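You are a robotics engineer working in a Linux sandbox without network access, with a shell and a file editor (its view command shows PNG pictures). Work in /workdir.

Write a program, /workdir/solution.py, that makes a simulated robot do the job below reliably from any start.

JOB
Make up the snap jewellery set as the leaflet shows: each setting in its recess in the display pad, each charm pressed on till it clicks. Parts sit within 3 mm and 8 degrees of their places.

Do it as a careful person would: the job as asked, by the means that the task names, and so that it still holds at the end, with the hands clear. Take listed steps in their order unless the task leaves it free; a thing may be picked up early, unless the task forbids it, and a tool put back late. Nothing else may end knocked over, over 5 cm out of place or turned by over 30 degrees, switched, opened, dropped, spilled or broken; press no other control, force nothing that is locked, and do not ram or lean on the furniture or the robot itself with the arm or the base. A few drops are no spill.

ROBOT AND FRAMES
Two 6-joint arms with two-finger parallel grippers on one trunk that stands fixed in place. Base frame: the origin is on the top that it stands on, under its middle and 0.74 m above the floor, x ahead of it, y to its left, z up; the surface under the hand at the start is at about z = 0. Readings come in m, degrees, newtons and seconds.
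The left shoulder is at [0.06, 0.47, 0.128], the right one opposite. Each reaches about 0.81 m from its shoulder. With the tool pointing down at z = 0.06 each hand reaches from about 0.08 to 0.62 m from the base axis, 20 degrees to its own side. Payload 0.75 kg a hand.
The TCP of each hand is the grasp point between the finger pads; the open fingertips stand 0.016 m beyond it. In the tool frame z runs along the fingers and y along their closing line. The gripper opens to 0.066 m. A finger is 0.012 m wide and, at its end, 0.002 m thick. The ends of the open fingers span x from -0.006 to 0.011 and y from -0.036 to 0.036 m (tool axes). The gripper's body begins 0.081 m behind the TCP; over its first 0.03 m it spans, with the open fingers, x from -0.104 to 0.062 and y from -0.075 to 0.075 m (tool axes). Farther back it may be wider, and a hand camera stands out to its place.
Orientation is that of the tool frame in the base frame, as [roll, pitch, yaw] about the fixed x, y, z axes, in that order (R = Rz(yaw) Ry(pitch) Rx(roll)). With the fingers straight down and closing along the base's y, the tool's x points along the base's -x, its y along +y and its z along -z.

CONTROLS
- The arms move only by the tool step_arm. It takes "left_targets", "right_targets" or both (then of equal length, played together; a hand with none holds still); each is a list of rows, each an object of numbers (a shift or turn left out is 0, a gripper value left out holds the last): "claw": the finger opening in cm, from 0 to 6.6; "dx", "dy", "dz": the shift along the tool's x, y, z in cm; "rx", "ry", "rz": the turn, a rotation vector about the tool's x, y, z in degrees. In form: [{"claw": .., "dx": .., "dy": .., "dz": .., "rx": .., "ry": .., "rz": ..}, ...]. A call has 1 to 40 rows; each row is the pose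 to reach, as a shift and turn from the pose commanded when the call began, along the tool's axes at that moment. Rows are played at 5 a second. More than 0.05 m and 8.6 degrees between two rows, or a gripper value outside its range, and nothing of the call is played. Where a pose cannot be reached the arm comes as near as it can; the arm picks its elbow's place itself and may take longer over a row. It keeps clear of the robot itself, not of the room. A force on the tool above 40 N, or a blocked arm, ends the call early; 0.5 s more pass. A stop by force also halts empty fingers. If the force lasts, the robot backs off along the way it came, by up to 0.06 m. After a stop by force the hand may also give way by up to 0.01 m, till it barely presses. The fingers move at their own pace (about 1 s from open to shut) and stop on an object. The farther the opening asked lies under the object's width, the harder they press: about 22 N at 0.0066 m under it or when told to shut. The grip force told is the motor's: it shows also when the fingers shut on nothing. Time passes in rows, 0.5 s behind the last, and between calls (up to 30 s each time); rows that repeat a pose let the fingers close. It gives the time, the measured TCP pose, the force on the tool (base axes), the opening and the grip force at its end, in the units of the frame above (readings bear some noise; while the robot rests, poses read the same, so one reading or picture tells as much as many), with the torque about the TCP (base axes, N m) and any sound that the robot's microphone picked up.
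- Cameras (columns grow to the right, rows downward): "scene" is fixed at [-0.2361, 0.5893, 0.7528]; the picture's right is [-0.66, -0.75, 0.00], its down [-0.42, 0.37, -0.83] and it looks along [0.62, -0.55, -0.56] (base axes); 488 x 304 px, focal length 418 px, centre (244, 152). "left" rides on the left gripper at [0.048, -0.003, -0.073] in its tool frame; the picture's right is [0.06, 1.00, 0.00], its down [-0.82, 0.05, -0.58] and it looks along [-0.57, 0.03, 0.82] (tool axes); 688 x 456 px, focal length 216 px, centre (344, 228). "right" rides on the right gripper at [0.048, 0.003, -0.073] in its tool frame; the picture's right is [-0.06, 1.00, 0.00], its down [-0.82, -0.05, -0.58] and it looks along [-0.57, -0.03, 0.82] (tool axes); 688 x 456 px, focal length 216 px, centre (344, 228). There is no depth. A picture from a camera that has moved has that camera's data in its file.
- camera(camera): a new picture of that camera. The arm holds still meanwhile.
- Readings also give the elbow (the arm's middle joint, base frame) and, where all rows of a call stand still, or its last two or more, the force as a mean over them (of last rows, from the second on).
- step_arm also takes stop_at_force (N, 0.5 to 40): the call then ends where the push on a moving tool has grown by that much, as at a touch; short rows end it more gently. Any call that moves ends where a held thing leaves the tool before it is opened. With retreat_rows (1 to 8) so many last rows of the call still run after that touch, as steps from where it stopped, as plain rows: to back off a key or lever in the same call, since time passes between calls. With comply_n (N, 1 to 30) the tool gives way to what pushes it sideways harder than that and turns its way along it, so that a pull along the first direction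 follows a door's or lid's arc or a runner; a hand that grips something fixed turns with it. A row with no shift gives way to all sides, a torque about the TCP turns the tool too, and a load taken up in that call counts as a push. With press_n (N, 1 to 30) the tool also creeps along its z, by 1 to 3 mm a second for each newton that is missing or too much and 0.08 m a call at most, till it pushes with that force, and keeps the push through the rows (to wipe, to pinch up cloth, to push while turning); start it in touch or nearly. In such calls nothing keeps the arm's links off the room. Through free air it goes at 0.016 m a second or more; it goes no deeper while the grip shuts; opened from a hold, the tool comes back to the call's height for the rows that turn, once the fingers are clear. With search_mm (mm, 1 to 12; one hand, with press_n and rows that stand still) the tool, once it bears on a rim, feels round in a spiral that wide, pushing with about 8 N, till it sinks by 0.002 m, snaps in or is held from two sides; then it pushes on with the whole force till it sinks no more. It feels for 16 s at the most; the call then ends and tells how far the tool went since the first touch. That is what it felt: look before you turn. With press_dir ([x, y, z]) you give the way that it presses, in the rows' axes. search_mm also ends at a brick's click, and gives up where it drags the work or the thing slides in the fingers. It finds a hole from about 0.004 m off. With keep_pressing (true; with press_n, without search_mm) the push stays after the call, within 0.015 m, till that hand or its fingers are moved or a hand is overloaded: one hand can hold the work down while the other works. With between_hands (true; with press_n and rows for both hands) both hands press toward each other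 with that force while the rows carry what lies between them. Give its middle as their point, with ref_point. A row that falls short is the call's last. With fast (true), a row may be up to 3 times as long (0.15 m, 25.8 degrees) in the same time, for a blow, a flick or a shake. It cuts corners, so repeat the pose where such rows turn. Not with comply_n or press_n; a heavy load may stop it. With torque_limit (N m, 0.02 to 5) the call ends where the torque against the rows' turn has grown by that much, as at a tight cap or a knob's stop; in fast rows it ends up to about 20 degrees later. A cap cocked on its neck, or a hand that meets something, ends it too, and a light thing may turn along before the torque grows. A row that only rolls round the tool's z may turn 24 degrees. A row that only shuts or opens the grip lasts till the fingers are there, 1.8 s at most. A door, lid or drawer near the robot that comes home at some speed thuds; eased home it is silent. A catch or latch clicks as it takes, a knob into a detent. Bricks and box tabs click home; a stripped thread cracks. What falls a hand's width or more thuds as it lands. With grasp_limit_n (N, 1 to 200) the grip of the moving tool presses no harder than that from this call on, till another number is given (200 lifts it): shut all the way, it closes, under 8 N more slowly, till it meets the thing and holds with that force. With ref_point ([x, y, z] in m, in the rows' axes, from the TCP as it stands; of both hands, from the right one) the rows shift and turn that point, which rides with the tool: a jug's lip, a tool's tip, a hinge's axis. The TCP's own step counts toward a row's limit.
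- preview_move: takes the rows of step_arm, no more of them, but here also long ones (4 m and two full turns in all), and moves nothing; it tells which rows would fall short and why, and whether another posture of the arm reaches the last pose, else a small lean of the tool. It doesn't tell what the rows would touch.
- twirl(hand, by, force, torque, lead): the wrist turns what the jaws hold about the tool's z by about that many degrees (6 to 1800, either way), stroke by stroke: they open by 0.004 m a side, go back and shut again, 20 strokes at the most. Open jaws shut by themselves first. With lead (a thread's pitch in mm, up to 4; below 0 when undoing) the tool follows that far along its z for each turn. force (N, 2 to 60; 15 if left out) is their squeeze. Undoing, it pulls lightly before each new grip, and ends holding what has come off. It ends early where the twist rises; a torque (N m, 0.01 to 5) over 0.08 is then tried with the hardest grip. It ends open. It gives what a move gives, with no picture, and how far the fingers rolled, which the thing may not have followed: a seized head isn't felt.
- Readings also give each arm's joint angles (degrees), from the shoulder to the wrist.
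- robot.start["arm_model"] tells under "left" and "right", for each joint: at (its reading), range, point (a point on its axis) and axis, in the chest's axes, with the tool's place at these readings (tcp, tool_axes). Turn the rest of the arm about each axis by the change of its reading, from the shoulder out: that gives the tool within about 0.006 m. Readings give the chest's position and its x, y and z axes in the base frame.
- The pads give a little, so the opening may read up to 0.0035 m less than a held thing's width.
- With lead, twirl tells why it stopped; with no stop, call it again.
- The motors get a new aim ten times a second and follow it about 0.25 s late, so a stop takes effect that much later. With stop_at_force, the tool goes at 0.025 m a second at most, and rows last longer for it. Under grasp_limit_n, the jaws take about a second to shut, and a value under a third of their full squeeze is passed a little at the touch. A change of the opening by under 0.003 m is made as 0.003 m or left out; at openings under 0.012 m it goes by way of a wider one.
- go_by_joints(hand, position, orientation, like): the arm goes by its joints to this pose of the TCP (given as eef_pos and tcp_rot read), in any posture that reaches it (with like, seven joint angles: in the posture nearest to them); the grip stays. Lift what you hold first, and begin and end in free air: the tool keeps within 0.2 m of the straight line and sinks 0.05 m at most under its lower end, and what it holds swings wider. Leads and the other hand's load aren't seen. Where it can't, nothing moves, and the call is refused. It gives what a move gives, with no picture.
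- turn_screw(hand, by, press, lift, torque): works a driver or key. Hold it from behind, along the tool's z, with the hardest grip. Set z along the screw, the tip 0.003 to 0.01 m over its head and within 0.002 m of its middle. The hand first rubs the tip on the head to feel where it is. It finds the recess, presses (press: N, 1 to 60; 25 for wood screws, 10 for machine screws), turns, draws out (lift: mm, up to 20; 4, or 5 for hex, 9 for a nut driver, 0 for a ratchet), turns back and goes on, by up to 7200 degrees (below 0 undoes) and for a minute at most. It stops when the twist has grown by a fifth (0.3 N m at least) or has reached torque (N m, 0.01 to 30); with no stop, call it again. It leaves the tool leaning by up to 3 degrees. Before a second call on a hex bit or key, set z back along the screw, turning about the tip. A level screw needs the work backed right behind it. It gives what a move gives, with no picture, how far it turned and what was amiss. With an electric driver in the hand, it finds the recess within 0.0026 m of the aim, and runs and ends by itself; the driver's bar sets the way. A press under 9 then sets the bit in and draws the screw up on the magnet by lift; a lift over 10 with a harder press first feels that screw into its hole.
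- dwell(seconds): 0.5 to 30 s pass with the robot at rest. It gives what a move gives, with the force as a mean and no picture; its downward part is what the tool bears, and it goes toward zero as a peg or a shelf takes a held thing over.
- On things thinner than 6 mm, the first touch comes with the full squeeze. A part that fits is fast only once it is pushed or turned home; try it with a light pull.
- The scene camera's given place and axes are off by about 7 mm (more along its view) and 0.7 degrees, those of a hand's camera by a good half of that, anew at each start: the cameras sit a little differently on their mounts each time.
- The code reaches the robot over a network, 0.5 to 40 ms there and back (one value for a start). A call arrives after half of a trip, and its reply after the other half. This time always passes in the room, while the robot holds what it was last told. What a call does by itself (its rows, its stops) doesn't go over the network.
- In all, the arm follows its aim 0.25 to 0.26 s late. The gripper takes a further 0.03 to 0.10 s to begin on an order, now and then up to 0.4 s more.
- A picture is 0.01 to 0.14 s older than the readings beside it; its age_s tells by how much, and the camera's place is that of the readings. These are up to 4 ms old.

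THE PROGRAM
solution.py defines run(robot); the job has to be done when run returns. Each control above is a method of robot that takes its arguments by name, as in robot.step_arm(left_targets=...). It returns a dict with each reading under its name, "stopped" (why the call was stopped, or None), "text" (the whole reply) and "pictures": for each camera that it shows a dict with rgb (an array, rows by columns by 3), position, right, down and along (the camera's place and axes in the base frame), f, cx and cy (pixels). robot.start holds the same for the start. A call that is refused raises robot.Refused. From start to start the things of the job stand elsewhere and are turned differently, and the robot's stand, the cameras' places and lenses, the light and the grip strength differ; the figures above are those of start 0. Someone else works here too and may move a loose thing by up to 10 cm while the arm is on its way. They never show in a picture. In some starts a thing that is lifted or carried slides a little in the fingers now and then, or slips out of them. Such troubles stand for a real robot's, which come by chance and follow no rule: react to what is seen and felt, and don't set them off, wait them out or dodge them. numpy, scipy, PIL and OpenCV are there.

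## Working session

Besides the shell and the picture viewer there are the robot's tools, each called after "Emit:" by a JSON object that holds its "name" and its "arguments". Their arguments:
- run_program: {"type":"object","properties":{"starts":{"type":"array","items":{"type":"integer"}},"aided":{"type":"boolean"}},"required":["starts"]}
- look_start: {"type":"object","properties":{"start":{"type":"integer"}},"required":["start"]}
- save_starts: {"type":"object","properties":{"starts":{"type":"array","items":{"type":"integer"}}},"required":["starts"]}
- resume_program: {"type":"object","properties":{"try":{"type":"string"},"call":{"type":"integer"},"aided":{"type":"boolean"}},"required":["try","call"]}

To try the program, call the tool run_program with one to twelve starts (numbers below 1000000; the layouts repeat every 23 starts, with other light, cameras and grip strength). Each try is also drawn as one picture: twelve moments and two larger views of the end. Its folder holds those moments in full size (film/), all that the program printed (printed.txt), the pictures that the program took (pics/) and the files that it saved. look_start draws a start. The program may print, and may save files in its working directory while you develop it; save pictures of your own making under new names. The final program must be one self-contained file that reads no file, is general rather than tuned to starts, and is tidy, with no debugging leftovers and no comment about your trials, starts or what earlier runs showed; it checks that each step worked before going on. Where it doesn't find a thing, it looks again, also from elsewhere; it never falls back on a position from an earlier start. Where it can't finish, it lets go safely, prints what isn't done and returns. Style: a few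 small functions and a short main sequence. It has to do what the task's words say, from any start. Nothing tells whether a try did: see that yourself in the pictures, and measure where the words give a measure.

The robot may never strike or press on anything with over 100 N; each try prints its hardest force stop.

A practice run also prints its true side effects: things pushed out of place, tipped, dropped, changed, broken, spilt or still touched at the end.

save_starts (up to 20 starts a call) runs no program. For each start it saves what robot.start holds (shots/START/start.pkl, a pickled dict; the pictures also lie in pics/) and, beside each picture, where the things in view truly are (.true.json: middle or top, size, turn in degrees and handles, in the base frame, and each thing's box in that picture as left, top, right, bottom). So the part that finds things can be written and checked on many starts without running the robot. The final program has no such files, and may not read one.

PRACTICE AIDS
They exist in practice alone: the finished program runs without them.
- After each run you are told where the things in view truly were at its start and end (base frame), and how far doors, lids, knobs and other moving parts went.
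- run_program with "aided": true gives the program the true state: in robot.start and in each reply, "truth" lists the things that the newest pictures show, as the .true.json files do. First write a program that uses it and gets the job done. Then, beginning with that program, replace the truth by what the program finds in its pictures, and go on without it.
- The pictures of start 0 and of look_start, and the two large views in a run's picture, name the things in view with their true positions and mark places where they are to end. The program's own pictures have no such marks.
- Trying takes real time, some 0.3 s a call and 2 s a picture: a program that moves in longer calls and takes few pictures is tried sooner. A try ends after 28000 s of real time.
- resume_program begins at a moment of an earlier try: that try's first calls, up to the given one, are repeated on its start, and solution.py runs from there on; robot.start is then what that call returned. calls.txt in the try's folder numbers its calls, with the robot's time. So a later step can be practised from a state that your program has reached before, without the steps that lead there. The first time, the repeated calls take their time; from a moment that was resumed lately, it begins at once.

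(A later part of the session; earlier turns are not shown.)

```bash
cd /workdir && cat src/h_move.py src/i_pick.py
```

```text
# ---------------------------------------------------------------- moving about

TUCKED = np.array([0, -5, 100, 0, 85, 0]) * DEG
HOVER = 0.06
STRETCH = 0.58  # plans keep the wrist this near the shoulder, to leave room for corrections
BENCH_TOP = (frame((0, 0, -1)), (2, 2, 1))
# Where to look for the parts, measured from the pad.
SURVEY = [(-0.13, -0.27), (0.03, -0.27), (0.17, -0.27), (0.12, -0.04), (0.17, 0.22), (0.03, 0.26),
          (-0.02, 0.14), (-0.18, 0.22), (-0.27, 0.1), (-0.13, -0.03), (-0.28, -0.1)]
# Looks at the pad that bring out an arm's errors: distance, roll, sideways lean, forward lean.
CALIBRATION = [(0.16, 35, 0, 0), (0.12, 95, 0, 0), (0.12, 0, 0, 22), (0.12, 0, 22, 0),
               (0.1, 0, 0, -13), (0.12, 0, -22, 0), (0.12, -85, 0, 0), (0.07, -25, 0, 0)]


def travel(arm, bench, goal, claw=None):
    """Go to a posture, rising and drawing in on the way as far as it takes to stay clear."""
    if goal is None:
        raise Mishap("the place is out of reach")
    if not arm.anchored:
        arm.anchor()
    points, boxes = hand_points(max(arm.width, claw or 0)), bench.boxes() + [BENCH_TOP]
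    if arm.load:
        points = np.vstack([points, apply(arm.load.held, arm.load.shape.points[::4])])
    ends = clearance([arm.tcp(), arm.tcp(goal)], points, boxes)
    t = np.linspace(0, 1, 21)[1:, None]
    line = arm.q + (3 * t ** 2 - 2 * t ** 3) * (goal - arm.q)
    bow = np.sqrt(4 * t * (1 - t)) * (TUCKED - line) * (0, 1, 1, 1, 1, 0)
    routes = []
    for share in (0, 0.1, 0.2, 0.35, 0.5, 0.75, 1):
        path = line + share * bow
        routes.append((clearance([arm.tcp(q) for q in path], points, boxes), path))
        if routes[-1][0] > min(0.025, ends - 3 * MM):
            break
    path = max(routes, key=lambda route: route[0])[1]
    arm.move(*path, claw=claw, pace=0.025 if arm.load else 0.04)
    if np.abs(arm.q - goal).max() > 3 * DEG:
        arm.aim, arm.anchored = arm.q - arm.softness(arm.q)[0], False
        raise Mishap("the arm fell short")


def back_off(arm, distance=HOVER):
    """Draw the hand back along its fingers, as far as the arm can."""
    for share in (1, 0.6, 0.3):
        goal = arm.solve(arm.tcp() @ frame((0, 0, -distance * share)))
        if goal is not None:
            return arm.move(goal, pace=0.015)


def park(arm, bench):
    """Draw the arm back to its own side, if it is not there."""
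    if abs(arm.q[0]) > 15 * DEG or arm.tcp()[2, 3] < 0.12:
        travel(arm, bench, TUCKED, claw=OPEN)


def viewpoint(arm, bench, point, distance, roll=0, side=0, lean=0):
    """A posture that shows `point` ahead of the fingers, leant as little as will do; or None."""
    x, y, _ = point - apply(arm.base(), arm.pivots[1])
    for extra in (0, 8, -8, 16, -16, 24, -24, 32, 40, 48):
        pose = (tool_pose(point, np.arctan2(y, x), (lean + extra) * DEG, side * DEG)
                @ flat(0, 0, 0, roll * DEG) @ frame((-0.03, 0, -distance)))
        if clearance([pose], hand_points(OPEN), bench.boxes() + [BENCH_TOP]) > 0.03:
            q = arm.solve(pose, STRETCH + 0.01)
            if q is not None:
                return q
    return None


def look_from(arm, bench, postures):
    """Pictures from those of the postures that the arm can take."""
    views = []
    for q in postures:
        if q is not None:
            try:
                travel(arm, bench, q, claw=OPEN)
                views.append(arm.look())
            except Mishap:
                continue
    return views


def sight_pad(view, bench):
    """The pad's pose in this picture, tracked from where it was or searched for; or None."""
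    model = bench.pad_edges()
    pose, count, share = refine([view], model, bench.pad, [0.03] * 3 + [0.1] * 3, (14, 9, 6, 4, 2))
    if share < 0.6:
        pose, count, share = find_pad(view, model, bench.pad)
    return pose if share > 0.6 and count > 120 else None


def calibrate(arm, bench, distance_added=0.0):
    """Measure the arm's errors from looks at the pad."""
    sightings = []
    for distance, roll, side, lean in [(0.24, 0, 0, 0)] + CALIBRATION:
        q = viewpoint(arm, bench, bench.pad[:3, 3], distance + distance_added, roll, side, lean)
        for view in look_from(arm, bench, [q]):
            pose = sight_pad(view, bench)
            if pose is not None:
                sightings.append((view, view.edges(bench.pad_edges(), pose, 2), bench.pad))
                fit_errors(arm, sightings)
    if len(sightings) >= 4:
        fingers = sight_fingers([view for view, _, _ in sightings])
        miss = fit_errors(arm, sightings + [fingers])
        arm.calibrated = miss < 0.6
        trace("calib", arm.side, len(sightings), round(miss, 2))
    return arm.calibrated


def survey(arm, bench, roll=0):
    """Look over the whole bench for the loose parts; again, turned, if some do not show."""
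    points, views = apply(bench.floor, [(x, y, 0) for x, y in SURVEY]), []
    for turn in (roll, roll + 50):
        views += look_from(arm, bench, [viewpoint(arm, bench, p, 0.22, turn, lean=-8) for p in points])
        if views:
            bench.scan(views, bench.floor[:2, 3] - 0.4, bench.floor[:2, 3] + (0.3, 0.4))
        if len(bench.loose) == len(bench.to_do()):
            return


def look_round(arm, bench, point):
    """Look for the loose parts near one point, from several sides."""
    points = bench.surface(point + np.array([(-0.05, 0, 0), (0.03, 0.05, 0), (0.03, -0.05, 0)]))
    views = look_from(arm, bench, [viewpoint(arm, bench, p, 0.17, roll)
                                   for p, roll in zip(points, (0, 40, -40))])
    if views:
        bench.scan(views, point[:2] - 0.13, point[:2] + 0.13)


# ---------------------------------------------------------------- picking up and putting down

Plan = namedtuple("Plan", "arm hold width direct")  # `direct`: fit for assembly, not just to move it
SPARE = 12 * MM  # how much wider than a part the fingers open for it


def hold_for(grip, flip, lean=0.0, height=4.2 * MM):
    """The tool's pose in a part's frame, the fingertips `height` above what the part lies on."""
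    x, y, turn, _ = grip
    point = (x * MM, y * MM, height + 5 * MM * abs(np.sin(lean)))
    return tool_pose(point, turn * DEG + flip, lean) @ frame(-PADS)


def room_at(arm, pose, width, boxes):
    """The clearance for coming down to a tool pose, up to 12 mm; -1 if it is out of reach."""
    hover, points = pose @ frame((0, 0, -HOVER)), hand_points(min(width, OPEN))
    room = min(clearance([pose, raised(pose, 0.015)], points, boxes),
               clearance([hover], hand_points(OPEN), boxes), 12 * MM)
    if room < 0 or clearance([pose], points[points[:, 2] < -0.02], [BENCH_TOP]) < 8 * MM:
        return -1
    return -1 if any(arm.solve(p, STRETCH) is None for p in (pose, hover)) else room


def plan_grip(arms, bench, thing, target):
    """The best arm and grip for a part: upright, roomy, and by the right arm where possible."""
    options = [(abs(lean) + 2 * rank * (thing.shape is not CHARM) + 25 * (arm is not arms[0]),
                arm, grip, flip, lean * DEG)
               for arm in arms for rank, grip in enumerate(thing.shape.grips) for flip in (0, np.pi)
               for lean in (0, 7, -7, 14, -14, 22, -22, 30, -30, 38, -38)]
    boxes, least, best = bench.boxes(but=[thing]), np.inf, None
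    on_bench = thing.pose[2, 3] < FELT / 2  # on the pad, its height is not known well enough
    height = 3.2 * MM if thing.shape is CHARM else RECESS_DEPTH + 1.2 * MM
    for cost, arm, grip, flip, lean in sorted(options, key=lambda option: option[0]):
        if cost > least:
            break
        hold, width = hold_for(grip, flip, lean, height), grip[3] * MM
        room = room_at(arm, thing.pose @ hold, width + SPARE, boxes)
        if room < 0:
            continue
        direct = arm is arms[0] and abs(lean) < 15 * DEG and on_bench and (
            target is None or room_at(arm, target @ hold, width + SPARE, boxes) > 2 * MM)
        cost += 3 * (12 - room / MM) + 0.5 * abs(arm.solve(thing.pose @ hold)[5]) + 10 * (not direct)
        if cost < least:
            low_hold = hold_for(grip, flip, lean, 1.8 * MM)
            least, best = cost, Plan(arm, hold if direct else low_hold, width, direct)
    if best is None:
        raise Mishap("there is no way to grip it")
    return best


def pick_up(bench, thing, plan):
    """Take a loose part off the bench and note how it sits in the hand."""
    arm, bench.trouble_spot = plan.arm, thing.middle()
    travel(arm, bench, arm.solve(thing.pose @ plan.hold @ frame((0, 0, -HOVER))), claw=OPEN)
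    if not thing.sight(arm.look()):
        raise Mishap("it is no longer there")
    goal = thing.pose @ plan.hold
    arm.line_up(goal, 0.016, 1.2 * MM, claw=plan.width + SPARE)
    arm.land(goal[:3, 3], 1.3 * MM if thing.shape is CHARM else 0.9 * MM)
    arm.grip(0)
    if not -4 * MM < arm.width - plan.width < 2 * MM:
        raise Mishap("the fingers did not close on it")
    view = arm.look()
    centring = frame((0, -apply(inverse(view.tcp), goal[:3, 3])[1], 0))
    thing.pose = level(view.tcp @ centring @ inverse(view.tcp) @ thing.pose, thing.pose[2, 3])
    if not thing.sight(view):
        raise Mishap("it does not show between the fingers")
    thing.held, thing.width = inverse(view.tcp) @ thing.pose, plan.width
    trace("   grip", round((arm.width - plan.width) / MM, 1), (apply(thing.held @ plan.hold, (0, 0, 0)) / MM).round(1))
    bench.loose.remove(thing)
    arm.load = thing
    back_off(arm)


def check_hold(view, thing):
    """See how the part sits in the fingers now; False if it does not show there."""
    before = thing.held
    thing.pose = view.tcp @ thing.held
    there = thing.sight(view, IN_HAND, view.tcp @ frame(PADS))
    thing.held = inverse(view.tcp) @ thing.pose
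    change = frame(-PADS) @ thing.held @ inverse(before) @ frame(PADS)
    trace("   held", (change[:3, 3] / MM).round(1), (turn_of(change) / DEG).round(1))
    return there and view.width > thing.width - 4 * MM


def let_go(arm, bench, pose, rise=HOVER):
    """Open the fingers, leaving the part at `pose`, and draw the hand back."""
    thing, arm.load = arm.load, None
    thing.pose, bench.trouble_spot = pose, pose[:3, 3]
    bench.loose.append(thing)
    arm.grip(thing.width + 8 * MM)
    back_off(arm, rise)


def staging_place(arm, right, bench):
    """A free place near by where this arm can leave its part for an upright grip of the right."""
    spots = apply(bench.floor, table_grid((-0.22, -0.32), (0.14, 0.27), 0.02, 0).reshape(-1, 3))
    boxes, thing, grip = bench.boxes(), arm.load, arm.load.shape.grips[0]
    reach = norm((spots - apply(right.base(), right.pivots[1]))[:, :2])
    spots = spots[(reach > 0.25) & (reach < 0.54) & (distances(spots, boxes) > 0.025)]
    spots = spots[np.argsort(norm(spots - thing.pose[:3, 3]))]
    for gap, spot, turn in itertools.product((0.02, 0.008), spots, (0, 30, -30, 60, -60, 90, -90)):
        pose = flat(*spot, yaw_of(thing.pose) + turn * DEG) @ flat(-grip[0] * MM, 0)
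        if (distances(apply(pose, thing.shape.points), boxes).min() > gap
                and room_at(arm, pose @ inverse(thing.held), thing.width + SPARE, boxes) > gap / 2
                and any(room_at(right, pose @ hold_for(grip, flip), grip[3] * MM + SPARE, boxes)
                        > gap / 2 for flip in (0, np.pi))):
            return pose
    raise Mishap("there is no free place to put it down")


def put_down(arm, bench, pose):
    """Leave the held part at a pose."""
    thing = arm.load
    travel(arm, bench, arm.solve(pose @ inverse(thing.held) @ frame((0, 0, -HOVER))))
    check_hold(arm.look(), thing)
    goal = pose @ inverse(thing.held)
    arm.line_up(goal, 0.016, 2 * MM)
    arm.lower(goal[:3, 3], push=2 * MM)
    let_go(arm, bench, level(arm.tcp() @ thing.held, pose[2, 3]))


def fetch(arms, bench, kind, target=None):
    """Get a part of this kind into the right hand, by way of a better place if it lies badly."""
    right, left = arms
    for _ in range(4):
        things = [thing for thing in bench.loose if thing.kind == kind]
        if not things:
            raise Mishap("it was not found")
        thing = min(things, key=lambda t: norm((t.pose - bench.pad)[:2, 3]))
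        plan = plan_grip(arms, bench, thing, target)
        trace(kind, plan.arm.side, plan.direct, round(np.arccos(-plan.hold[2, 2]) / DEG), thing.pose[:3, 3].round(3))
        if plan.arm is left:
            park(right, bench)
            if not left.calibrated:
                if not calibrate(left, bench, 0.05):
                    raise Mishap("the left camera did not find the pad")
                plan = plan_grip(arms, bench, thing, target)
        if plan.arm is right:
            park(left, bench)
        pick_up(bench, thing, plan)
        if plan.direct:
            return thing
        put_down(plan.arm, bench, staging_place(plan.arm, right, bench))
    raise Mishap("it could not be brought within reach")
```

```bash
cd /workdir && cat src/j_job.py src/dev.py build.sh d.sh look.py
```

```text
# ---------------------------------------------------------------- the assembly

ATTEMPTS = 7
# Where to look for the pad, one after the other: x, y and the camera's roll.
PAD_SEARCH = [(0.33, -0.2, 45), (0.3, -0.2, -30), (0.3, -0.4, 0), (0.25, 0.0, 0)]


def track_pad(view, bench):
    """Bring the pad's place, and that of what is mounted on it, up to date."""
    pose, count, share = refine([view.without(bench.mounted())], bench.pad_edges(), bench.pad,
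                                (3 * MM, 3 * MM, 1e-5, 1e-5, 1e-5, 0.02), (6, 3, 2))
    trace("   pad", count, round(share, 2), ((pose - bench.pad)[:2, 3] / MM).round(1))
    if share < 0.4 or count < 30:
        raise Mishap("the pad is not where it was")
    bench.move_pad(pose)


def check_load(arm, bench):
    """Over the pad, see exactly where the held part and the pad are; returns the view."""
    view = arm.look()
    if not check_hold(view, arm.load):
        raise Mishap("it slipped in the fingers")
    view = view.without([arm.load])
    track_pad(view, bench)
    return view


def check_seat(arm, bench, setting, place, sunk):
    """See that a setting lies in its recess; more strictly so if it was not felt to sink."""
    travel(arm, bench, viewpoint(arm, bench, setting.middle(), 0.08), claw=OPEN)
    view = arm.look()
    track_pad(view.without([setting]), bench)
    if not setting.sight(view, ON_RECESS):
        raise Mishap("it does not show in its recess")
    off = setting.rim() - apply(bench.pad @ place, setting.shape.points)
    trace("   seated", round(norm(off[:, :2]).max() / MM, 1), (off.mean(0) / MM).round(1), round(off[:, 2].max() / MM, 1))
    if off[:, 2].max() > (2.5 if sunk else 1.2) * MM or norm(off[:, :2]).max() > 2.2 * MM:
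        setting.pose = level(setting.pose, FELT)
        raise Mishap("it rests on the rim of its recess")
    setting.pose = bench.pad @ place


def seat_setting(arm, bench, recess):
    """Lay the held setting into its recess, feeling round till it sinks."""
    setting, place = arm.load, raised(recess.place, -RECESS_DEPTH)
    travel(arm, bench, arm.solve(raised(bench.pad @ place @ inverse(setting.held), 0.04)))
    check_load(arm, bench)
    goal = bench.pad @ place @ inverse(setting.held)
    span = norm(apply(setting.held, setting.shape.points)[:, :2]).max()
    arm.line_up(raised(goal, RECESS_DEPTH), 6 * MM, 0.4 * MM, span)
    trace("   above", ((arm.landing_miss(raised(goal, RECESS_DEPTH))) / MM).round(1), "roll", round(arm.q[5] / DEG))
    arm.lower(goal[:3, 3], push=1.5 * MM)
    trace("   down", ((arm.tcp() - goal)[:3, 3] / MM).round(1), arm.push)
    for radius in (2.5, 4, 5.5):
        arm.wiggle(radius * MM)
        trace("   wiggled", ((arm.tcp() - goal)[:3, 3] / MM).round(1), arm.push)
        sunk = arm.tcp()[2, 3] < goal[2, 3] + 1.1 * MM
        if sunk:
            break
        if arm.push < 4:
            arm.press(2 * MM)
    let_go(arm, bench, bench.pad @ place)
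    check_seat(arm, bench, setting, place, sunk)


def roomiest(arm, bench, setting, seat, held, width):
    """The turn about a stud that leaves the fingers the most room, with the least wrist roll."""
    boxes, options = bench.boxes(but=[setting]), []
    for turn in np.arange(0, 2 * np.pi, 15 * DEG):
        pose = seat @ flat(0, 0, 0, turn) @ inverse(held)
        room = min(room_at(arm, pose, width, boxes), 7 * MM)
        if room > 0:
            options.append((0.7 * abs(arm.solve(pose)[5]) - room / MM, turn))
    if not options:
        raise Mishap("the stud is out of reach")
    return flat(0, 0, 0, min(options)[1])


def press_home(arm, most):
    """Push down in steps till the charm snaps or the push has reached `most` newtons."""
    for _ in range(most // 4):
        if arm.snapped or arm.push > most - 2:
            break
        arm.press(4 * MM)
        trace("     =", (arm.tcp()[2, 3] / MM).round(1), arm.push, arm.snapped)


def press_with_tips(arm, charm):
    """Press on the charm's top with the shut fingers."""
    trace("   tips")
    arm.grip(0)
    goal = tool_pose(apply(charm.pose, (0, 0, CHARM_TOP)), yaw_of(arm.tcp()) + np.pi) @ frame(-PADS)
    arm.line_up(goal, 10 * MM, 0.7 * MM)
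    arm.lower(goal[:3, 3], push=2 * MM)
    press_home(arm, 32)
    back_off(arm, 0.03)


def mount_charm(arm, bench, setting, x, y):
    """Set the held charm on a stud and press it on till it snaps."""
    charm, stud = arm.load, flat(x * MM, y * MM, PLATE)
    stud = stud @ roomiest(arm, bench, setting, setting.pose @ stud, charm.held, charm.width + 8 * MM)
    for aside in ((-0.025, 0, 0), (-0.035, 0.01, -0.02), (-0.01, -0.02, -0.03)):
        above = raised(setting.pose @ stud @ inverse(charm.held), 0.04)
        travel(arm, bench, arm.solve(above @ frame(aside)))
        if setting.sight(check_load(arm, bench).without(bench.mounted(charms_only=True)), IN_RECESS):
            break
    else:
        raise Mishap("its setting does not show in the recess")
    goal = setting.pose @ stud @ inverse(charm.held)
    arm.snapped = False
    arm.line_up(raised(goal, STUD), 6 * MM, 0.45 * MM)
    trace("   above", ((arm.landing_miss(raised(goal, STUD))) / MM).round(1), "roll", round(arm.q[5] / DEG))
    arm.lower(goal[:3, 3], push=2 * MM)
    trace("   down", ((arm.tcp() - goal)[:3, 3] / MM).round(1), arm.push)
    if arm.tcp()[2, 3] > goal[2, 3] + 2.5 * MM:
        arm.wiggle(2.5 * MM)
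    press_home(arm, 22)
    trace("   end", ((arm.tcp() - goal)[:3, 3] / MM).round(1), arm.push, arm.snapped)
    let_go(arm, bench, setting.pose @ stud, 0.03)
    if not arm.snapped and charm.sight(arm.look()):
        press_with_tips(arm, charm)
    if not arm.snapped:
        raise Mishap("it did not snap on")


def empty_hands(arms, bench):
    """Put down what is still held and draw the hands back."""
    for arm in arms:
        if arm.load:
            bench.trouble_spot, arm.load.pose = arm.tcp()[:3, 3], arm.tcp() @ arm.load.held
            if arm.width > arm.load.width - 4 * MM:
                back_off(arm, 0.03)
                put_down(arm, bench, staging_place(arm, arms[0], bench))
            arm.load = None
        if arm.tcp()[2, 3] < 0.06:
            arm.grip(arm.width + 8 * MM)
            back_off(arm)


def recover(arms, bench):
    """After a mishap, free the hands and see where the pad and the parts near by now lie."""
    right, left = arms
    empty_hands(arms, bench)
    park(left, bench)
    for view in look_from(right, bench, [viewpoint(right, bench, bench.pad[:3, 3], 0.2)]):
        bench.sight_leaflet(view)
        pose = sight_pad(view, bench)
        if pose is not None and norm(apply(pose - bench.pad, FELT_EDGE[0])[:, :2]).max() > 4 * MM:
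            trace("!!! pad moved", (pose - bench.pad)[:3, 3].round(3))
            bench.move_pad(level(pose, FELT))
    look_round(right, bench, bench.trouble_spot)


def carry_out(arms, bench, step):
    """Fetch a step's part and fit it, looking for it again and starting over if that goes wrong."""
    right, recess = arms[0], LEAFLET[step.recess]
    for attempt in range(ATTEMPTS):
        try:
            if attempt:
                recover(arms, bench)
            if attempt in (3, 5) or not any(thing.kind == step.kind for thing in bench.loose):
                survey(right, bench, -12 * attempt - 20)
            part = fetch(arms, bench, step.kind, None if step.stud else bench.pad @ recess.place)
            if step.stud:
                mount_charm(right, bench, bench.done[STEPS[step.recess]], *step.stud)
            else:
                seat_setting(right, bench, recess)
            bench.loose.remove(part)
            bench.done[step] = part
            return
        except (Mishap, right.robot.Refused) as trouble:
            print(f"{describe(step)}: {trouble}")
    raise Mishap(f"{ATTEMPTS} attempts were in vain")


def describe(step):
    setting = LEAFLET[step.recess].kind
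    return f"{step.kind} charm on the {setting}" if step.stud else f"{setting} into its recess"


def find_bench(arms):
    """Look for the pad and measure the right arm against it; returns the bench, or None."""
    right, left = arms
    for x, y, roll in PAD_SEARCH:
        guess = Bench(flat(x, y, FELT), arms)
        park(left, guess)
        for view in look_from(right, guess, [viewpoint(right, guess, guess.pad[:3, 3], 0.26, roll)]):
            pose = sight_pad(view, guess)
            if pose is not None:
                # The camera is not yet true enough to tell a slight turn from none.
                yaw = yaw_of(pose) if abs(yaw_of(pose)) > 7 * DEG else 0
                pad = flat(pose[0, 3], pose[1, 3], FELT, yaw)
                fit_errors(right, [(view, view.edges(guess.pad_edges(), pose, 2), pad)])
                bench = Bench(pad, arms)
                bench.sight_leaflet(view)
                if calibrate(right, bench):
                    trace_calibration(right, pad)
                    bench.furniture[len(FURNITURE):] = robot_boxes(arms)
                    return bench
    return None


def inspect(arm, bench):
    """Look the finished set over; charms that show in their place in no picture are not done."""
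    views = look_from(arm, bench, [viewpoint(arm, bench, bench.pad[:3, 3], 0.13, roll)
                                   for roll in (0, 70)])
    for step, thing in list(bench.done.items()):
        if step.stud and all(locate_charm(v, step.kind, thing.pose, 3 * MM) is None for v in views):
            del bench.done[step]


def withdraw(arms, bench):
    """Leave both hands empty and clear of the work, whatever has gone before."""
    for _ in range(3):
        try:
            empty_hands(arms, bench)
            for arm in arms:
                park(arm, bench)
            return
        except (Mishap, arms[0].robot.Refused) as trouble:
            print(f"Withdrawing: {trouble}")


def run(robot):
    arms = Arm(robot, "right"), Arm(robot, "left")
    bench = find_bench(arms)
    if bench is None:
        print("Nothing is done: the display pad was not found.")
        return
    try:
        survey(arms[0], bench)
        for step in STEPS:
            carry_out(arms, bench, step)
        inspect(arms[0], bench)
    except (Mishap, robot.Refused) as trouble:
        print(f"Giving up: {trouble}")
    withdraw(arms, bench)
    print("Not done: " + "; ".join(map(describe, bench.to_do())) if bench.to_do() else "All done.")


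# ---- dev wrapper
import pickle, traceback, time
class Logged:
    def __init__(s, robot):
        s.r=robot; s.start=robot.start; s.Refused=robot.Refused; s.log=[('start',None,robot.start)]
    def __getattr__(s,name):
        f=getattr(s.r,name)
        def g(**k):
            r=f(**k); s.log.append((name,k,r)); return r
        return g
    def note(s,tag,data): s.log.append(('note',tag,data))
_look=Arm.look
def _logged_look(self):
    import sys
    v=_look(self); f=sys._getframe(1); tag=f.f_code.co_name
    if tag=='look_from': tag=f.f_back.f_code.co_name
    self.robot.note(tag,(v.q,v.width,self.errors.copy())); return v
Arm.look=_logged_look
_run=run
_print=print; printed=[]; CUR=[]
def trace(*a):
    l=' '.join(map(str,a)); printed.append((sum(x[0]!="note" for x in CUR[0].log)-1 if CUR else 0,l))
    if not CUR: _print(l)
def print(*a): trace('!!!',*a)
def trace_calibration(arm,pad): arm.robot.note('calib',(arm.errors,pad))
def run(robot):
    R=Logged(robot); t=time.time(); CUR.append(R)
    try: _run(R)
    except Exception: print(traceback.format_exc()[-600:])
    open('detail.txt','w').write(''.join(f'[{n}] {l}\n' for n,l in printed))
    for n,l in printed:
        if l.startswith('!!!'): _print(n,l[4:].replace('the move was stopped: stopped in ','').replace('; the commanded pose is now the measured one',''))
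    _print('real',round(time.time()-t),'cpu',round(time.process_time()),'calls',len(R.log))
    pickle.dump(R.log,open('log.pkl','wb'))
Arm.landing_miss=lambda s,p:(s.tcp(s.landing(p[:3,3])*(0,1,0,0,0,0)+s.q*(1,0,1,1,1,1))-p)[:3,3]
#!/bin/bash
# ./build.sh [extra.py] : dev build;  ./build.sh final : tidy build
cd /workdir; cat src/[a-z]_*.py > all.tmp; (cat all.tmp; echo "def trace(*a): pass"; echo "def trace_calibration(*a): pass") > core.py
if [ "$1" = final ]; then grep -v '^ *trace[(_]' all.tmp > solution.py; else cat all.tmp $1 src/dev.py > solution.py; fi; rm all.tmp; python -c "import solution"
#!/bin/bash
# d.sh RUN START FROM TO [grep -v pattern]
awk -v a=$3 -v b=$4 '{n=substr($1,2)+0} n>=a&&n<=b' runs/$1_start$2/detail.txt | grep -v "${5:-zzz}" | sed 's/  */ /g;s/\[ /[/g' | awk '{if($1==p){$1="";printf ";%s",$0}else{p=$1;printf " %s",$0}}'; echo; echo
# look.py RUN:call,call ... [crop]  -> v/a.png
from dev import *
import sys
ims=[];lab=[]
for a in sys.argv[1:]:
    run,calls=a.split(':'); L=[l for l in load(run) if l[0]!='note']
    for c in calls.split(','):
        i=int(c)
        while L[i][0]!='camera': i-=1
        p=L[i][2]['pictures'][L[i][1]['camera']]['rgb']; ims.append(np.asarray(p)[20:330,164:524]); lab.append(f"{run[9:]}:{i} {L[i][1]['camera']}")
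    del L
mont(ims,4,'a',0.9,labels=lab)
```

```bash
cd /workdir && ls runs | tail -30 && ./d.sh 016 12 0 200 land && ./d.sh 016 14 0 330 land; cat t40.py; cat dev.py
```

```text
012_start2
012_start3
012_start5
012_start6
012_start8
013_start0
013_start1
013_start3
014_start2
014_start5
014_start6
014_start8
015_start0
015_start1
015_start2
015_start3
015_start4
015_start5
016_start0
016_start1
016_start10
016_start11
016_start12
016_start14
016_start3
016_start5
016_start6
016_start7
016_start8
016_start9
 [5] leaflet 0.64 [0.544 -0.207] 3.4 [23] calib right 9 0.12 [45] fit 1.83 1.58 0.75; found slide [0.465 0.064 0. ] 0.94; fit 1.54 1.32 1.0; found pendant [0.344 0.075 0. ] 0.89; fit 2.05 1.28 1.0; found heart [0.385 -0.018 0. ] 0.82; fit 1.36 1.55 1.0; found earring [0.259 -0.025 0. ] 0.89; fit 1.54 1.17 1.0; found earring [0.255 0.069 0. ] 0.85; found pink [0.157 -0.299 0. ] 0.52; found pink [0.241 -0.291 0. ] 0.49; found pink [0.234 -0.107 0. ] 0.43; found white [0.079 -0.329 0. ] 0.55; found white [0.505 -0.468 0. ] 0.48; found white [0.205 -0.171 0. ] 0.45; found blue [0.27 -0.348 0. ] 0.47; found blue [0.501 -0.08 0. ] 0.44; found green [0.311 -0.324 0. ] 0.46; found green [0.199 -0.381 0. ] 0.45; found yellow [0.495 -0.231 0. ] 0.49; found yellow [0.337 -0.392 0. ] 0.4; slide right False 22 [0.465 0.064 0. ] [47] fit 1.91 1.51 1.0 [58] fit 1.7 1.38 0.85; grip -1.2 [-3.9 -0.2 1.6] [61] fit 1.78 1.31 0.85; held [-0.2 -0. 0.5] [-0. 0. -0.] [67] slide right True 0 [0.195 0.039 0. ] [69] fit 1.67 1.48 1.0 [78] fit 1.74 1.8 0.88; grip -1.0 [-0.1 -0. -0.2] [81] fit 1.58 1.84 0.88; held [-0.1 -0. 0.2] [-0. -0.2 0. ]; pad 191 0.85 [0. 0.1] [83] above [-0.1 -0.4 -0. ] roll -58 [84] down [-0.3 -0.8 0.7] 5.1 [85] wiggled [-0. 0. -0.2] 2.8 [90] pad 241 0.93 [-0.2 -0.2]; fit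 1.4 1.65 1.0; seated 0.5 [-0.3 -0.2 -0.1] 0.2; pendant left False 0 [0.344 0.075 0. ] [105] calib left 7 0.23 [107] fit 1.13 1.08 1.0 [114] fit 0.92 1.1 0.86; !!! pendant into its recess: it does not show between the fingers [120] leaflet 0.57 [0.543 -0.206] 3.4 [126] fit 1.38 1.41 0.78; found pendant [0.343 0.072 0. ] 0.92; fit 1.49 1.32 1.0; found heart [0.385 -0.019 0. ] 0.81; fit 1.3 1.26 1.0; found earring [0.259 -0.025 0. ] 0.93; fit 1.46 1.29 1.0; found earring [0.256 0.068 0. ] 0.89; pendant left False 0 [0.343 0.072 0. ] [129] fit 1.14 1.09 1.0 [139] fit 0.93 1.06 0.87; !!! pendant into its recess: it does not show between the fingers [145] leaflet 0.58 [0.54 -0.207] 4.1 [151] fit 1.37 1.43 0.76; found pendant [0.343 0.072 0. ] 0.92; fit 1.54 1.29 1.0; found heart [0.384 -0.019 0. ] 0.81; fit 1.28 1.17 1.0; found earring [0.259 -0.025 0. ] 0.94; fit 1.52 1.28 1.0; found earring [0.255 0.069 0. ] 0.91; pendant left False 0 [0.343 0.072 0. ] [154] fit 1.17 1.14 1.0 [160] fit 0.92 1.06 0.87; !!! pendant into its recess: it does not show between the fingers [166] leaflet 0.57 [0.543 -0.206] 3.4 [172] fit 1.37 1.4 0.8; found pendant [0.343 0.073 0. ] 0.92; fit 1.65 1.47 0.56; found heart [0.384 -0.018 0. ] 0.77; fit 1.31 1.25 1.0; found earring [0.259 -0.025 0. ] 0.93; fit 1.54 1.32 1.0; found earring [0.255 0.069 0. ] 0.91 [194] fit 1.64 1.16 1.0; found pendant [0.343 0.073 0. ] 0.89; fit 1.59 1.28 1.0; found heart [0.384 -0.019 0. ] 0.82; fit 1.38 1.48 1.0; found earring [0.259 -0.025 0. ] 0.85; fit 1.4 1.25 1.0; found earring [0.256 0.069 0. ] 0.82; found pink [0.157 -0.299 0. ] 0.5; found pink [0.241 -0.291 0. ] 0.47; found pink [0.234 -0.108 0. ] 0.44; found white [0.505 -0.467 0. ] 0.52; found white [0.079 -0.329 0. ] 0.51; found white [0.205 -0.171 0. ] 0.46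; found blue [0.5 -0.079 0. ] 0.39; found blue [0.27 -0.347 0. ] 0.36; found green [0.199 -0.381 0. ] 0.3; found green [0.311 -0.324 0. ] 0.29; found yellow [0.495 -0.231 0. ] 0.48; found yellow [0.337 -0.392 0. ] 0.41; pendant left False 0 [0.343 0.073 0. ] [197] fit 1.16 1.12 1.0

 [3] leaflet 0.59 [0.574 -0.258] 0.7 [21] calib right 9 0.25 [43] fit 1.42 1.35 0.8; found slide [0.514 0.043 0. ] 0.91; fit 1.2 1.12 1.0; found pendant [0.392 0.042 0. ] 0.88; fit 1.57 0.56 1.0; fit 1.13 0.84 1.0; found heart [0.32 0. 0. ] 0.72; fit 1.47 0.69 1.0; fit 1.15 0.76 1.0; found earring [0.113 -0.072 0. ] 0.79; fit 1.24 0.97 1.0; found earring [0.509 0.102 0. ] 0.77; found pink [0.236 -0.47 0. ] 0.42; found pink [0.321 -0.555 0. ] 0.38; found pink [0.378 -0.358 0. ] 0.26; found white [0.429 -0.485 0. ] 0.18; found white [0.485 -0.42 0. ] 0.14; found white [0.386 -0.047 0. ] 0.14; found blue [0.318 -0.39 0. ] 0.27; found blue [0.506 -0.122 0. ] 0.16; found green [0.206 -0.371 0. ] 0.21; found green [0.532 -0.305 0. ] 0.19; found yellow [0.271 -0.298 0. ] 0.33; found yellow [0.256 -0.059 0. ] 0.32; slide right False 22 [0.514 0.043 0. ] [45] fit 1.43 1.2 1.0 [52] fit 1.28 1.02 0.85; grip -1.1 [-0.6 -0.2 0.9] [55] fit 1.41 1.03 0.86; held [0.1 0. -0.2] [-0. -0.1 -0. ] [60] slide right True 0 [0.239 0.065 0. ] [62] fit 1.2 1.21 1.0 [70] fit 1.36 1.17 0.88; grip -1.0 [1.7 -0. -1. ] [73] fit 1.19 1.27 0.88; held [-0.1 -0. 0. ] [0. 0.2 -0. ]; pad 169 0.69 [0.5 0.9] [77] above [-0.5 -0. -0. ] roll -55 [78] down [-0.6 -0.1 0.8] 2.2 [79] wiggled [0. -0.5 1. ] 5.0 [84] pad 197 0.76 [0.1 0. ]; fit 1.15 1.2 1.0; seated 0.6 [0. -0.4 0.2] 0.3; pendant left False 0 [0.392 0.042 0. ] [100] calib left 7 0.18 [102] fit 1.22 1.13 1.0 [109] fit 1.24 1.13 0.87; grip -0.6 [-0.9 0. -0.1] [112] fit 1.36 1.17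 0.87; held [-0.1 0. 0.2] [-0. 0.1 -0. ] [117] pendant right True 0 [0.255 0.052 0. ] [120] fit 1.3 1.11 1.0 [130] fit 1.16 1.02 0.84; grip -1.0 [-1.3 -0.1 0.6] [133] fit 1.29 1.09 0.84; held [0.2 0. -0.4] [-0. 0.7 -0. ]; pad 134 0.63 [-1.3 -0.9] [138] above [-0. 0.4 -0. ] roll -135 [139] down [0.8 0.2 2.3] 7.1 [140] wiggled [1.1 -0.4 -0.1] 3.3 [145] pad 264 0.8 [0.9 -0.4]; fit 1.21 1.04 1.0; seated 0.6 [0.2 0.6 0.7] 0.8; heart right True 0 [0.32 0. 0. ] [147] fit 0.22 0.17 1.0; !!! heart into its recess: it is no longer there [149] leaflet 0.57 [0.565 -0.252] 0.7 [155] fit 1.57 0.63 1.0; fit 1.41 0.95 0.65; found heart [0.254 0.062 0. ] 0.94; found white [0.385 -0.047 0. ] 0.28; found yellow [0.255 -0.059 0. ] 0.49; heart right True 7 [0.254 0.062 0. ] [157] fit 1.4 0.88 1.0 [168] fit 1.27 0.88 0.87; grip -1.1 [-0.8 0.3 0.3] [171] fit 1.35 1.01 0.87; held [0.4 0. -0.7] [0. -0. 0.]; pad 111 0.61 [-1.7 1.3] [180] above [0.5 -1.2 -0.1] roll -106 [181] down [0.7 -1.2 0.6] 3.5 [182] wiggled [-0.1 -0.7 0.4] 5.3 [187] pad 115 0.88 [0.9 -0.4]; fit 1.36 0.87 1.0; seated 1.0 [-0.9 -0. 2.7] 2.9; !!! heart into its recess: it rests on the rim of its recess [189] leaflet 0.56 [0.565 -0.255] 1.4 [195] fit 1.53 0.96 0.88; found heart [0.443 -0.124 0.018] 0.97; found white [0.386 -0.047 0. ] 0.19; found blue [0.505 -0.122 0. ] 0.29; heart right False 0 [0.443 -0.124 0.018] [197] fit 1.48 0.79 1.0 [204] fit 1.35 0.69 0.86; !!! heart into its recess: it does not show between the fingers [209] leaflet 0.55 [0.565 -0.252] 0.7 [215] fit 1.49 0.72 1.0; found heart [0.442 -0.125 0.018] 0.97; found white [0.386 -0.047 0. ] 0.19; found blue [0.505 -0.122 0. ] 0.26 [237] fit 1.58 0.8 0.75; found heart [0.445 -0.127 0.018] 0.91; fit 1.29 0.91 1.0; found earring [0.508 0.097 0. ] 0.82; fit 1.42 0.21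 1.0; fit 1.58 0.23 1.0; fit 1.52 0.56 1.0; fit 1.16 0.94 1.0; found earring [0.111 -0.071 0. ] 0.74; found pink [0.322 -0.554 0. ] 0.51; found pink [0.236 -0.47 0. ] 0.42; found pink [0.378 -0.357 0. ] 0.15; found white [0.429 -0.485 0. ] 0.21; found white [0.384 -0.044 0. ] 0.21; found blue [0.318 -0.391 0. ] 0.19; found blue [0.506 -0.122 0. ] 0.14; found green [0.532 -0.306 0. ] 0.28; found yellow [0.272 -0.299 0. ] 0.25; found yellow [0.254 -0.058 0. ] 0.22 [259] fit 1.52 0.87 1.0; found heart [0.441 -0.126 0.018] 0.91; fit 1.25 0.97 1.0; found earring [0.509 0.101 0. ] 0.81; fit 1.51 0.69 1.0; fit 1.16 0.94 1.0; found earring [0.111 -0.071 0. ] 0.77; found pink [0.322 -0.554 0. ] 0.48; found pink [0.237 -0.47 0. ] 0.43; found pink [0.378 -0.357 0. ] 0.19; found white [0.429 -0.485 0. ] 0.18; found white [0.384 -0.044 0. ] 0.17; found blue [0.318 -0.39 0. ] 0.21; found blue [0.506 -0.122 0. ] 0.16; found green [0.532 -0.306 0. ] 0.24; found green [0.206 -0.371 0. ] 0.14; found yellow [0.272 -0.299 0. ] 0.32; found yellow [0.254 -0.058 0. ] 0.29; heart right False 0 [0.441 -0.126 0.018] [261] fit 1.49 0.68 1.0; !!! heart into its recess: it is no longer there [263] leaflet 0.56 [0.565 -0.252] 0.7 [269] fit 1.5 0.88 1.0; found heart [0.442 -0.125 0.018] 0.97; found white [0.386 -0.047 0. ] 0.2; found blue [0.505 -0.122 0. ] 0.27; heart right False 0 [0.442 -0.125 0.018] [271] fit 1.45 0.84 1.0 [276] fit 1.31 0.78 0.85; grip -1.1 [0.5 -0.1 0.4] [279] fit 1.2 0.75 0.86; held [-1.3 -0.1 2.9] [0. 1.2 -0. ] [284] heart right True 0 [0.341 -0.017 0. ] [286] fit 1.34 1.06 1.0 [296] fit 0.9 1.03 0.88; !!! heart into its recess: it does not show between the fingers [301] leaflet 0.57 [0.565 -0.255] 1.4 [307] fit 1.21 0.93 0.94; found heart [0.34 -0.015 0. ] 0.79; found white [0.384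 -0.047 0. ] 0.25; found yellow [0.255 -0.059 0. ] 0.58 [329] fit 1.56 0.78 1.0; found heart [0.34 -0.014 0. ] 0.87; fit 1.29 0.86 1.0; found earring [0.509 0.101 0. ] 0.83; fit 1.19 1.13 1.0; found earring [0.109 -0.07 0. ] 0.72; found pink [0.237 -0.47 0. ] 0.41; found pink [0.378 -0.358 0. ] 0.21; found white [0.429 -0.485 0. ] 0.21; found white [0.384 -0.046 0. ] 0.21; found blue [0.318 -0.391 0. ] 0.16; found blue [0.507 -0.122 0. ] 0.14; found green [0.532 -0.305 0. ] 0.12; found yellow [0.272 -0.299 0. ] 0.33; found yellow [0.253 -0.058 0. ] 0.26

from dev import *
import sys,json
for run in sys.argv[1:]:
    V,pad,W=views(run); U=[v for v in V if v.tag=='survey' and v.call<46]; A=U[0].arm
    L=load(run); r=Fake(); r.start=L[0][2]; del L
    b=Bench(pad,[A,Arm(r,'left')])
    T=json.load(open(f'shots/{int(run[9:])%23}/pics/000_scene.true.json'))['things']+[t for v in U for t in v.truth]
    t0=time.time(); b.scan(U,b.floor[:2,3]-0.4,b.floor[:2,3]+(0.23,0.36)); 
    bad=[(t.kind,t.pose[:3,3].round(3)) for t in b.loose if not any(t.kind in x['name'] and norm((apply(W,x['centre'])-t.middle())[:2])<0.012 for x in T)]
    print(run,len(U),len(b.loose),round(time.time()-t0,1),'bad',bad,'missing',[k for k in [*SETTINGS,*DYES] if b.missing(k)])
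    del V,U
from tools import *
from core import *
import core,time
class Fake: pass
_vi=View.__init__
def _vi2(s,arm,p): s.rgb=np.float32(p['rgb']); _vi(s,arm,p)
View.__init__=_vi2
def replay(run,side='right'):
    """calibrated views of a logged survey run"""
    L=load(run); r=Fake(); r.start=L[0][2]; A=Arm(r,side)
    A.errors,pad=[l[2] for l in L if l[1]=='calib'][0]
    V=[];truth={}
    for i,(n,k,x) in enumerate(L):
        if n!='note':
            for t in x.get('truth',[]): truth[(t['name'],tuple(t['centre']))]=t
        if n=='camera':
            A.q,A.width=L[i+1][2]; v=View(A,x['pictures'][side]); v.tag=L[i+1][1]; V.append(v)
    W=pad@inverse(flat(*true_pad(truth.values(),pad),FELT,0))
    return A,pad,V,list(truth.values()),W
def mosaic(V,grid):
    s=0;ws=1e-9
    for v in V:
        d=grid-v.pose[:3,3]; w=v.sees(grid)*(-d[...,2]/norm(d))**6/norm(d)**2
        s=s+w[...,None]*sample(v.rgb,v.project(grid)); ws=ws+w
    return (s/ws[...,None]).astype(np.uint8)

def true_pad(T,pad):
    off={'display pad':(0,0),'moulding base plate':(0,.562),'mould box leaflet':(.264,.562),'jewellery leaflet':(.264,0)}
    for k,o in off.items():
        for t in T:
            if t['name']==k:
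                if abs(t['yaw']+90)>0.5: print('YAW',t)
                return np.array(t['centre'][:2])-o
    g=np.round((pad[:2,3]-(.375,-.188))/.05)*.05+(.375,-.188); print('guessed pad',g); return g
def part_pose(t,W):
    off,back={'hair':(0,45),'long':(90,30),'heart':(-90,13.5),'drop':(90,6.5)}.get(t['name'].split()[0],(0,0))
    return W@flat(*t['centre'][:2],t['centre'][2]-0.006 if t['centre'][2]>0.0065 else 0,(t['yaw']+off)*DEG)@flat(-back*MM,0)
KIND={'hair slide':'slide','long pendant':'pendant','heart brooch':'heart','drop earring':'earring'}
def patch(v,P,lo,hi,step,z,im=None):
    return sample(v.rgb if im is None else im,v.project(apply(P,table_grid(lo,hi,step,z))))
def replay005(run):
    import json
    L=load(run); r=Fake(); r.start=L[0][2]; A=Arm(r,'right'); V=[]; model=pad_model(LEAFLET); S=[]; pad=flat(.375,-.188,FELT)
    for i,l in enumerate(L[1:]):
        A.read(l[2]); p=l[3]['pictures']['right']; A.q=A.unchain(camera_pose(p)@inverse(A.mount),A.q); v=View(A,p); v.tag='x'; V.append(v)
        if i==0 or 7<=i<28:
            P,n,sh=find_pad(v,model,pad) if i==0 else refine([v],model,pad,[0.03]*3+[0.1]*3,(14,9,6,4,2))
            if sh>.7: S.append((v,v.edges(model,P,2))); fit_errors(A,S,pad)
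    for v in V: v.place()
    return A,pad,V[7:],json.load(open(f'shots/{run[9:]}/pics/000_scene.true.json'))['things'],np.eye(4)
def views(run):
    """all views of a logged run (3-tuple notes), with the truth shown in each"""
    L=load(run); r=Fake(); r.start=L[0][2]; V=[]; call=0
    for i,(n,k,x) in enumerate(L):
        if n not in('note','start'): call+=1
        if n=='camera':
            A=Arm(r,k['camera']); A.q,A.width,A.errors=L[i+1][2]; v=View(A,x['pictures'][k['camera']]); v.tag=L[i+1][1]; v.truth=x.get('truth',[]); v.call=call; V.append(v)
    pad=[l[2] for l in L if l[1]=='calib'][0][1]
    T=[t for v in V for t in v.truth]
    W=pad@inverse(flat(*true_pad(T,pad),FELT,0)) if T else None
    return V,pad,W
def overlay(v,P,kind,size=60,scale=5,gamma=0.7,found=True):
    c=v.project(apply(P,SETTINGS.get(kind,CHARM).points).mean(0)).round().astype(int)
    im=cv2.getRectSubPix(v.rgb,(2*size+1,2*size+1),tuple(map(float,c)))
    im=cv2.resize((255*(im/255)**gamma).astype(np.uint8),None,fx=scale,fy=scale,interpolation=cv2.INTER_CUBIC)
    def dot(p,col):
        for q in p: cv2.circle(im,tuple(((q-c+size+0.5)*scale-0.5).round().astype(int)),1,col,-1)
    if kind in SETTINGS:
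        m=setting_model(kind); pts=m(apply(inverse(P),v.pose[:3,3]))[0]; dot(v.project(apply(P,pts)),(255,0,0))
        if found: dot(v.edges(m,P,3)[1],(0,255,0))
    else:
        dot(v.project(apply(P,CHARM.points*0.5+(0,0,CHARM_TOP))),(255,0,0)); dot(v.project(apply(P,CHARM.points+(0,0,0.005))),(0,255,0))
    return im
class FakeArm:
    def __init__(s,d): s.d=d; s.q=d['q']; s.width=d['width']; s.side=d['side']; s.load=None
    def tcp(s,q=None): return s.d['tcp']
    def eye(s): return inverse(s.d['tcp'])@s.d['pose']
def mkview(d):
    v=View(FakeArm(d),dict(rgb=cv2.imdecode(d['rgb'],1),f=d['f'],cx=d['centre'][0]+.5,cy=d['centre'][1]+.5)); v.d=d; v.name=f"{d['run'][1:3]}s{d['run'][9:]}c{d['call']}"; return v
def cases(kinds=SETTINGS):
    """(view, kind, true pose, state)"""
    for d in pickle.load(open('data.pkl','rb')):
        v=None
        for t in d['truth']:
            k=KIND.get(t['name'])
            if k in kinds:
                P=part_pose(t,d['W']); z=t['centre'][2]
                if z<0.0065: P[2,3]=0
                if 0.02<z<0.0225 : P[2,3]=0.015
                l=apply(inverse(d['tcp']),apply(P,SETTINGS[k].points.mean(0)))
                if abs(l[1])<0.015 and abs(l[0])<0.045 and l[2]<0.11:
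                    v=v or mkview(d); yield v,k,P,t,('grip' if l[2]<0.03 and z<0.03 else 'air' if l[2]<0.04 else 'pad' if z>0.015 else 'bench')
def aims(run,side='right'):
    """per step_arm call: (index, q before, list of aims, q after, reply)"""
    LL=load(run); L=[l for l in LL if l[0]!='note']; r0=Fake(); r0.start=L[0][2]; A=Arm(r0,side); A.errors=[l[2] for l in LL if l[1]=='calib'][0][0]; aim=A.aim; out=[]
    for i,(n,k,r) in enumerate(L):
        if n=='go_by_joints' and k['hand']==side: aim=np.radians(k['like'])[JOINTS]; A.read(r)
        if n=='step_arm' and side+'_targets' in k:
            P=A.chain(aim)[0]; As=[]; a=aim
            for w in k[side+'_targets']:
                a=A.unchain(P@frame(np.array([w['dx'],w['dy'],w['dz']])/100,np.radians([w['rx'],w['ry'],w['rz']])),a); As.append(a)
            q0=A.q; A.read(r); out.append((i,q0,np.array([aim]+As),A.q,r)); aim=a
    return A,out
def overlay(v,P,kind,size=60,scale=3,gamma=0.7):
    sh=SETTINGS.get(kind,CHARM); c=v.project(apply(P,sh.points).mean(0)).round().astype(int)
    im=cv2.getRectSubPix(v.rgb,(2*size+1,2*size+1),tuple(map(float,c)))
    im=cv2.resize((255*(im/255)**gamma).astype(np.uint8),None,fx=scale,fy=scale,interpolation=cv2.INTER_CUBIC)
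    pts=contours(sh)[0] if kind in SETTINGS else np.vstack([CHARM.points*0.5+(0,0,CHARM_TOP),CHARM.points+(0,0,0.005)])
    for q in v.project(apply(P,pts)): cv2.circle(im,tuple(((q-c+size+0.5)*scale-0.5).round().astype(int)),1,(255,0,0),-1)
    return im
def piv(k,P): return P@frame(SETTINGS[k].points.mean(0)+(0,0,PLATE))
```

```bash
cd /workdir && grep -h "held" runs/01[4-6]_start*/detail.txt | sed 's/[][]/ /g' | awk '{m=sqrt($3*$3+$4*$4+$5*$5); if(m>1.8|| $7>3 || $7<-3) print}' | head -60; grep -n '!!!' runs/016_start10/detail.txt | head -30; cat t47.py
```

```text
 159     held   1.3  0.  -1.7   -0.   4.3 -0.  
 72  !!! slide: the move was stopped: stopped in row 6 (right hand): the held thing left the tool; the commanded pose is now the measured one
 218     held   1.3  0.1 -2.8    0.   1.4 -0.  
 151     held   0.8  0.  -0.7    0.   3.3 -0.  
 329     held  -7.1 -6.  -0.    -0. -0.  0. 
 501  !!! white charm on the heart: the move was stopped: stopped in row 15 (right hand): the held thing left the tool; the commanded pose is now the measured one
 279     held  -1.3 -0.1  2.9    0.   1.2 -0.  
 398     held  -1.9 -0.1  1.8   0.  1.7 0.  
 77     held  -2.1 -0.   0.5   0.  0.3 0.  
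193:[347] !!! green charm on the pendant: it did not snap on
198:[361] !!! green charm on the pendant: the fingers did not close on it
203:[379] !!! green charm on the pendant: the fingers did not close on it
258:[501] !!! white charm on the heart: the move was stopped: stopped in row 15 (right hand): the held thing left the tool; the commanded pose is now the measured one
264:[554] !!! white charm on the heart: it was not found
270:[606] !!! white charm on the heart: it was not found
276:[658] !!! white charm on the heart: it was not found
282:[710] !!! white charm on the heart: it was not found
288:[762] !!! white charm on the heart: it was not found
294:[814] !!! white charm on the heart: it was not found
295:[814] !!! Giving up: 7 attempts were in vain
296:[815] !!! Not done: white charm on the heart; yellow charm on the earring; yellow charm on the earring
from dev import *
ims=[];lab=[]
def show(v,pose,col,reach=7*MM):
    step, half = 0.4 * MM, np.full(2, reach + 8 * MM)
    local = table_grid(-half, half, step, 0); grid = apply(pose, local + (0, 0, CHARM_TOP))
    t=sample(v.tone, v.project(grid)); s=flower_score(flower_contrast(t@TO_DYE,step),col); m=(norm(local)<reach)*v.sees(grid)
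    im=np.clip(255*((np.exp(t)-20).clip(0)/255)**0.6,0,255).astype(np.uint8); ims.append(im); lab.append(f'{v.call} {(s*m).max():.2f}')
    ims.append(np.dstack([np.clip(128+s*400,0,255)]*2+[m*160]).astype(np.uint8)); lab.append('')
V,pad,W=views('016_start10')
for v in V:
    if v.call in(326,329): show(v,v.tcp@inverse(hold_for((0,0,0,18),0,0,3.2*MM)),'green')
del V
for s in (0,8):
    V,pad,W=views(f'016_start{s}')
    for v in V:
        if v.tag=='inspect': show(v,pad@LEAFLET[1].place@flat(0.026,0,0.005),'white')
    del V
mont(ims,6,'a',2.4,labels=lab)
```

```bash
cd /workdir && timeout 250 python t47.py; python look.py 016_start10:329,501,520,530
```

```text
(no output)
```

```bash
cd /workdir && timeout 250 python t47.py; cp v/a.png v/b.png; python look.py 016_start10:329,500,509,530
```

```text
(no output)
```

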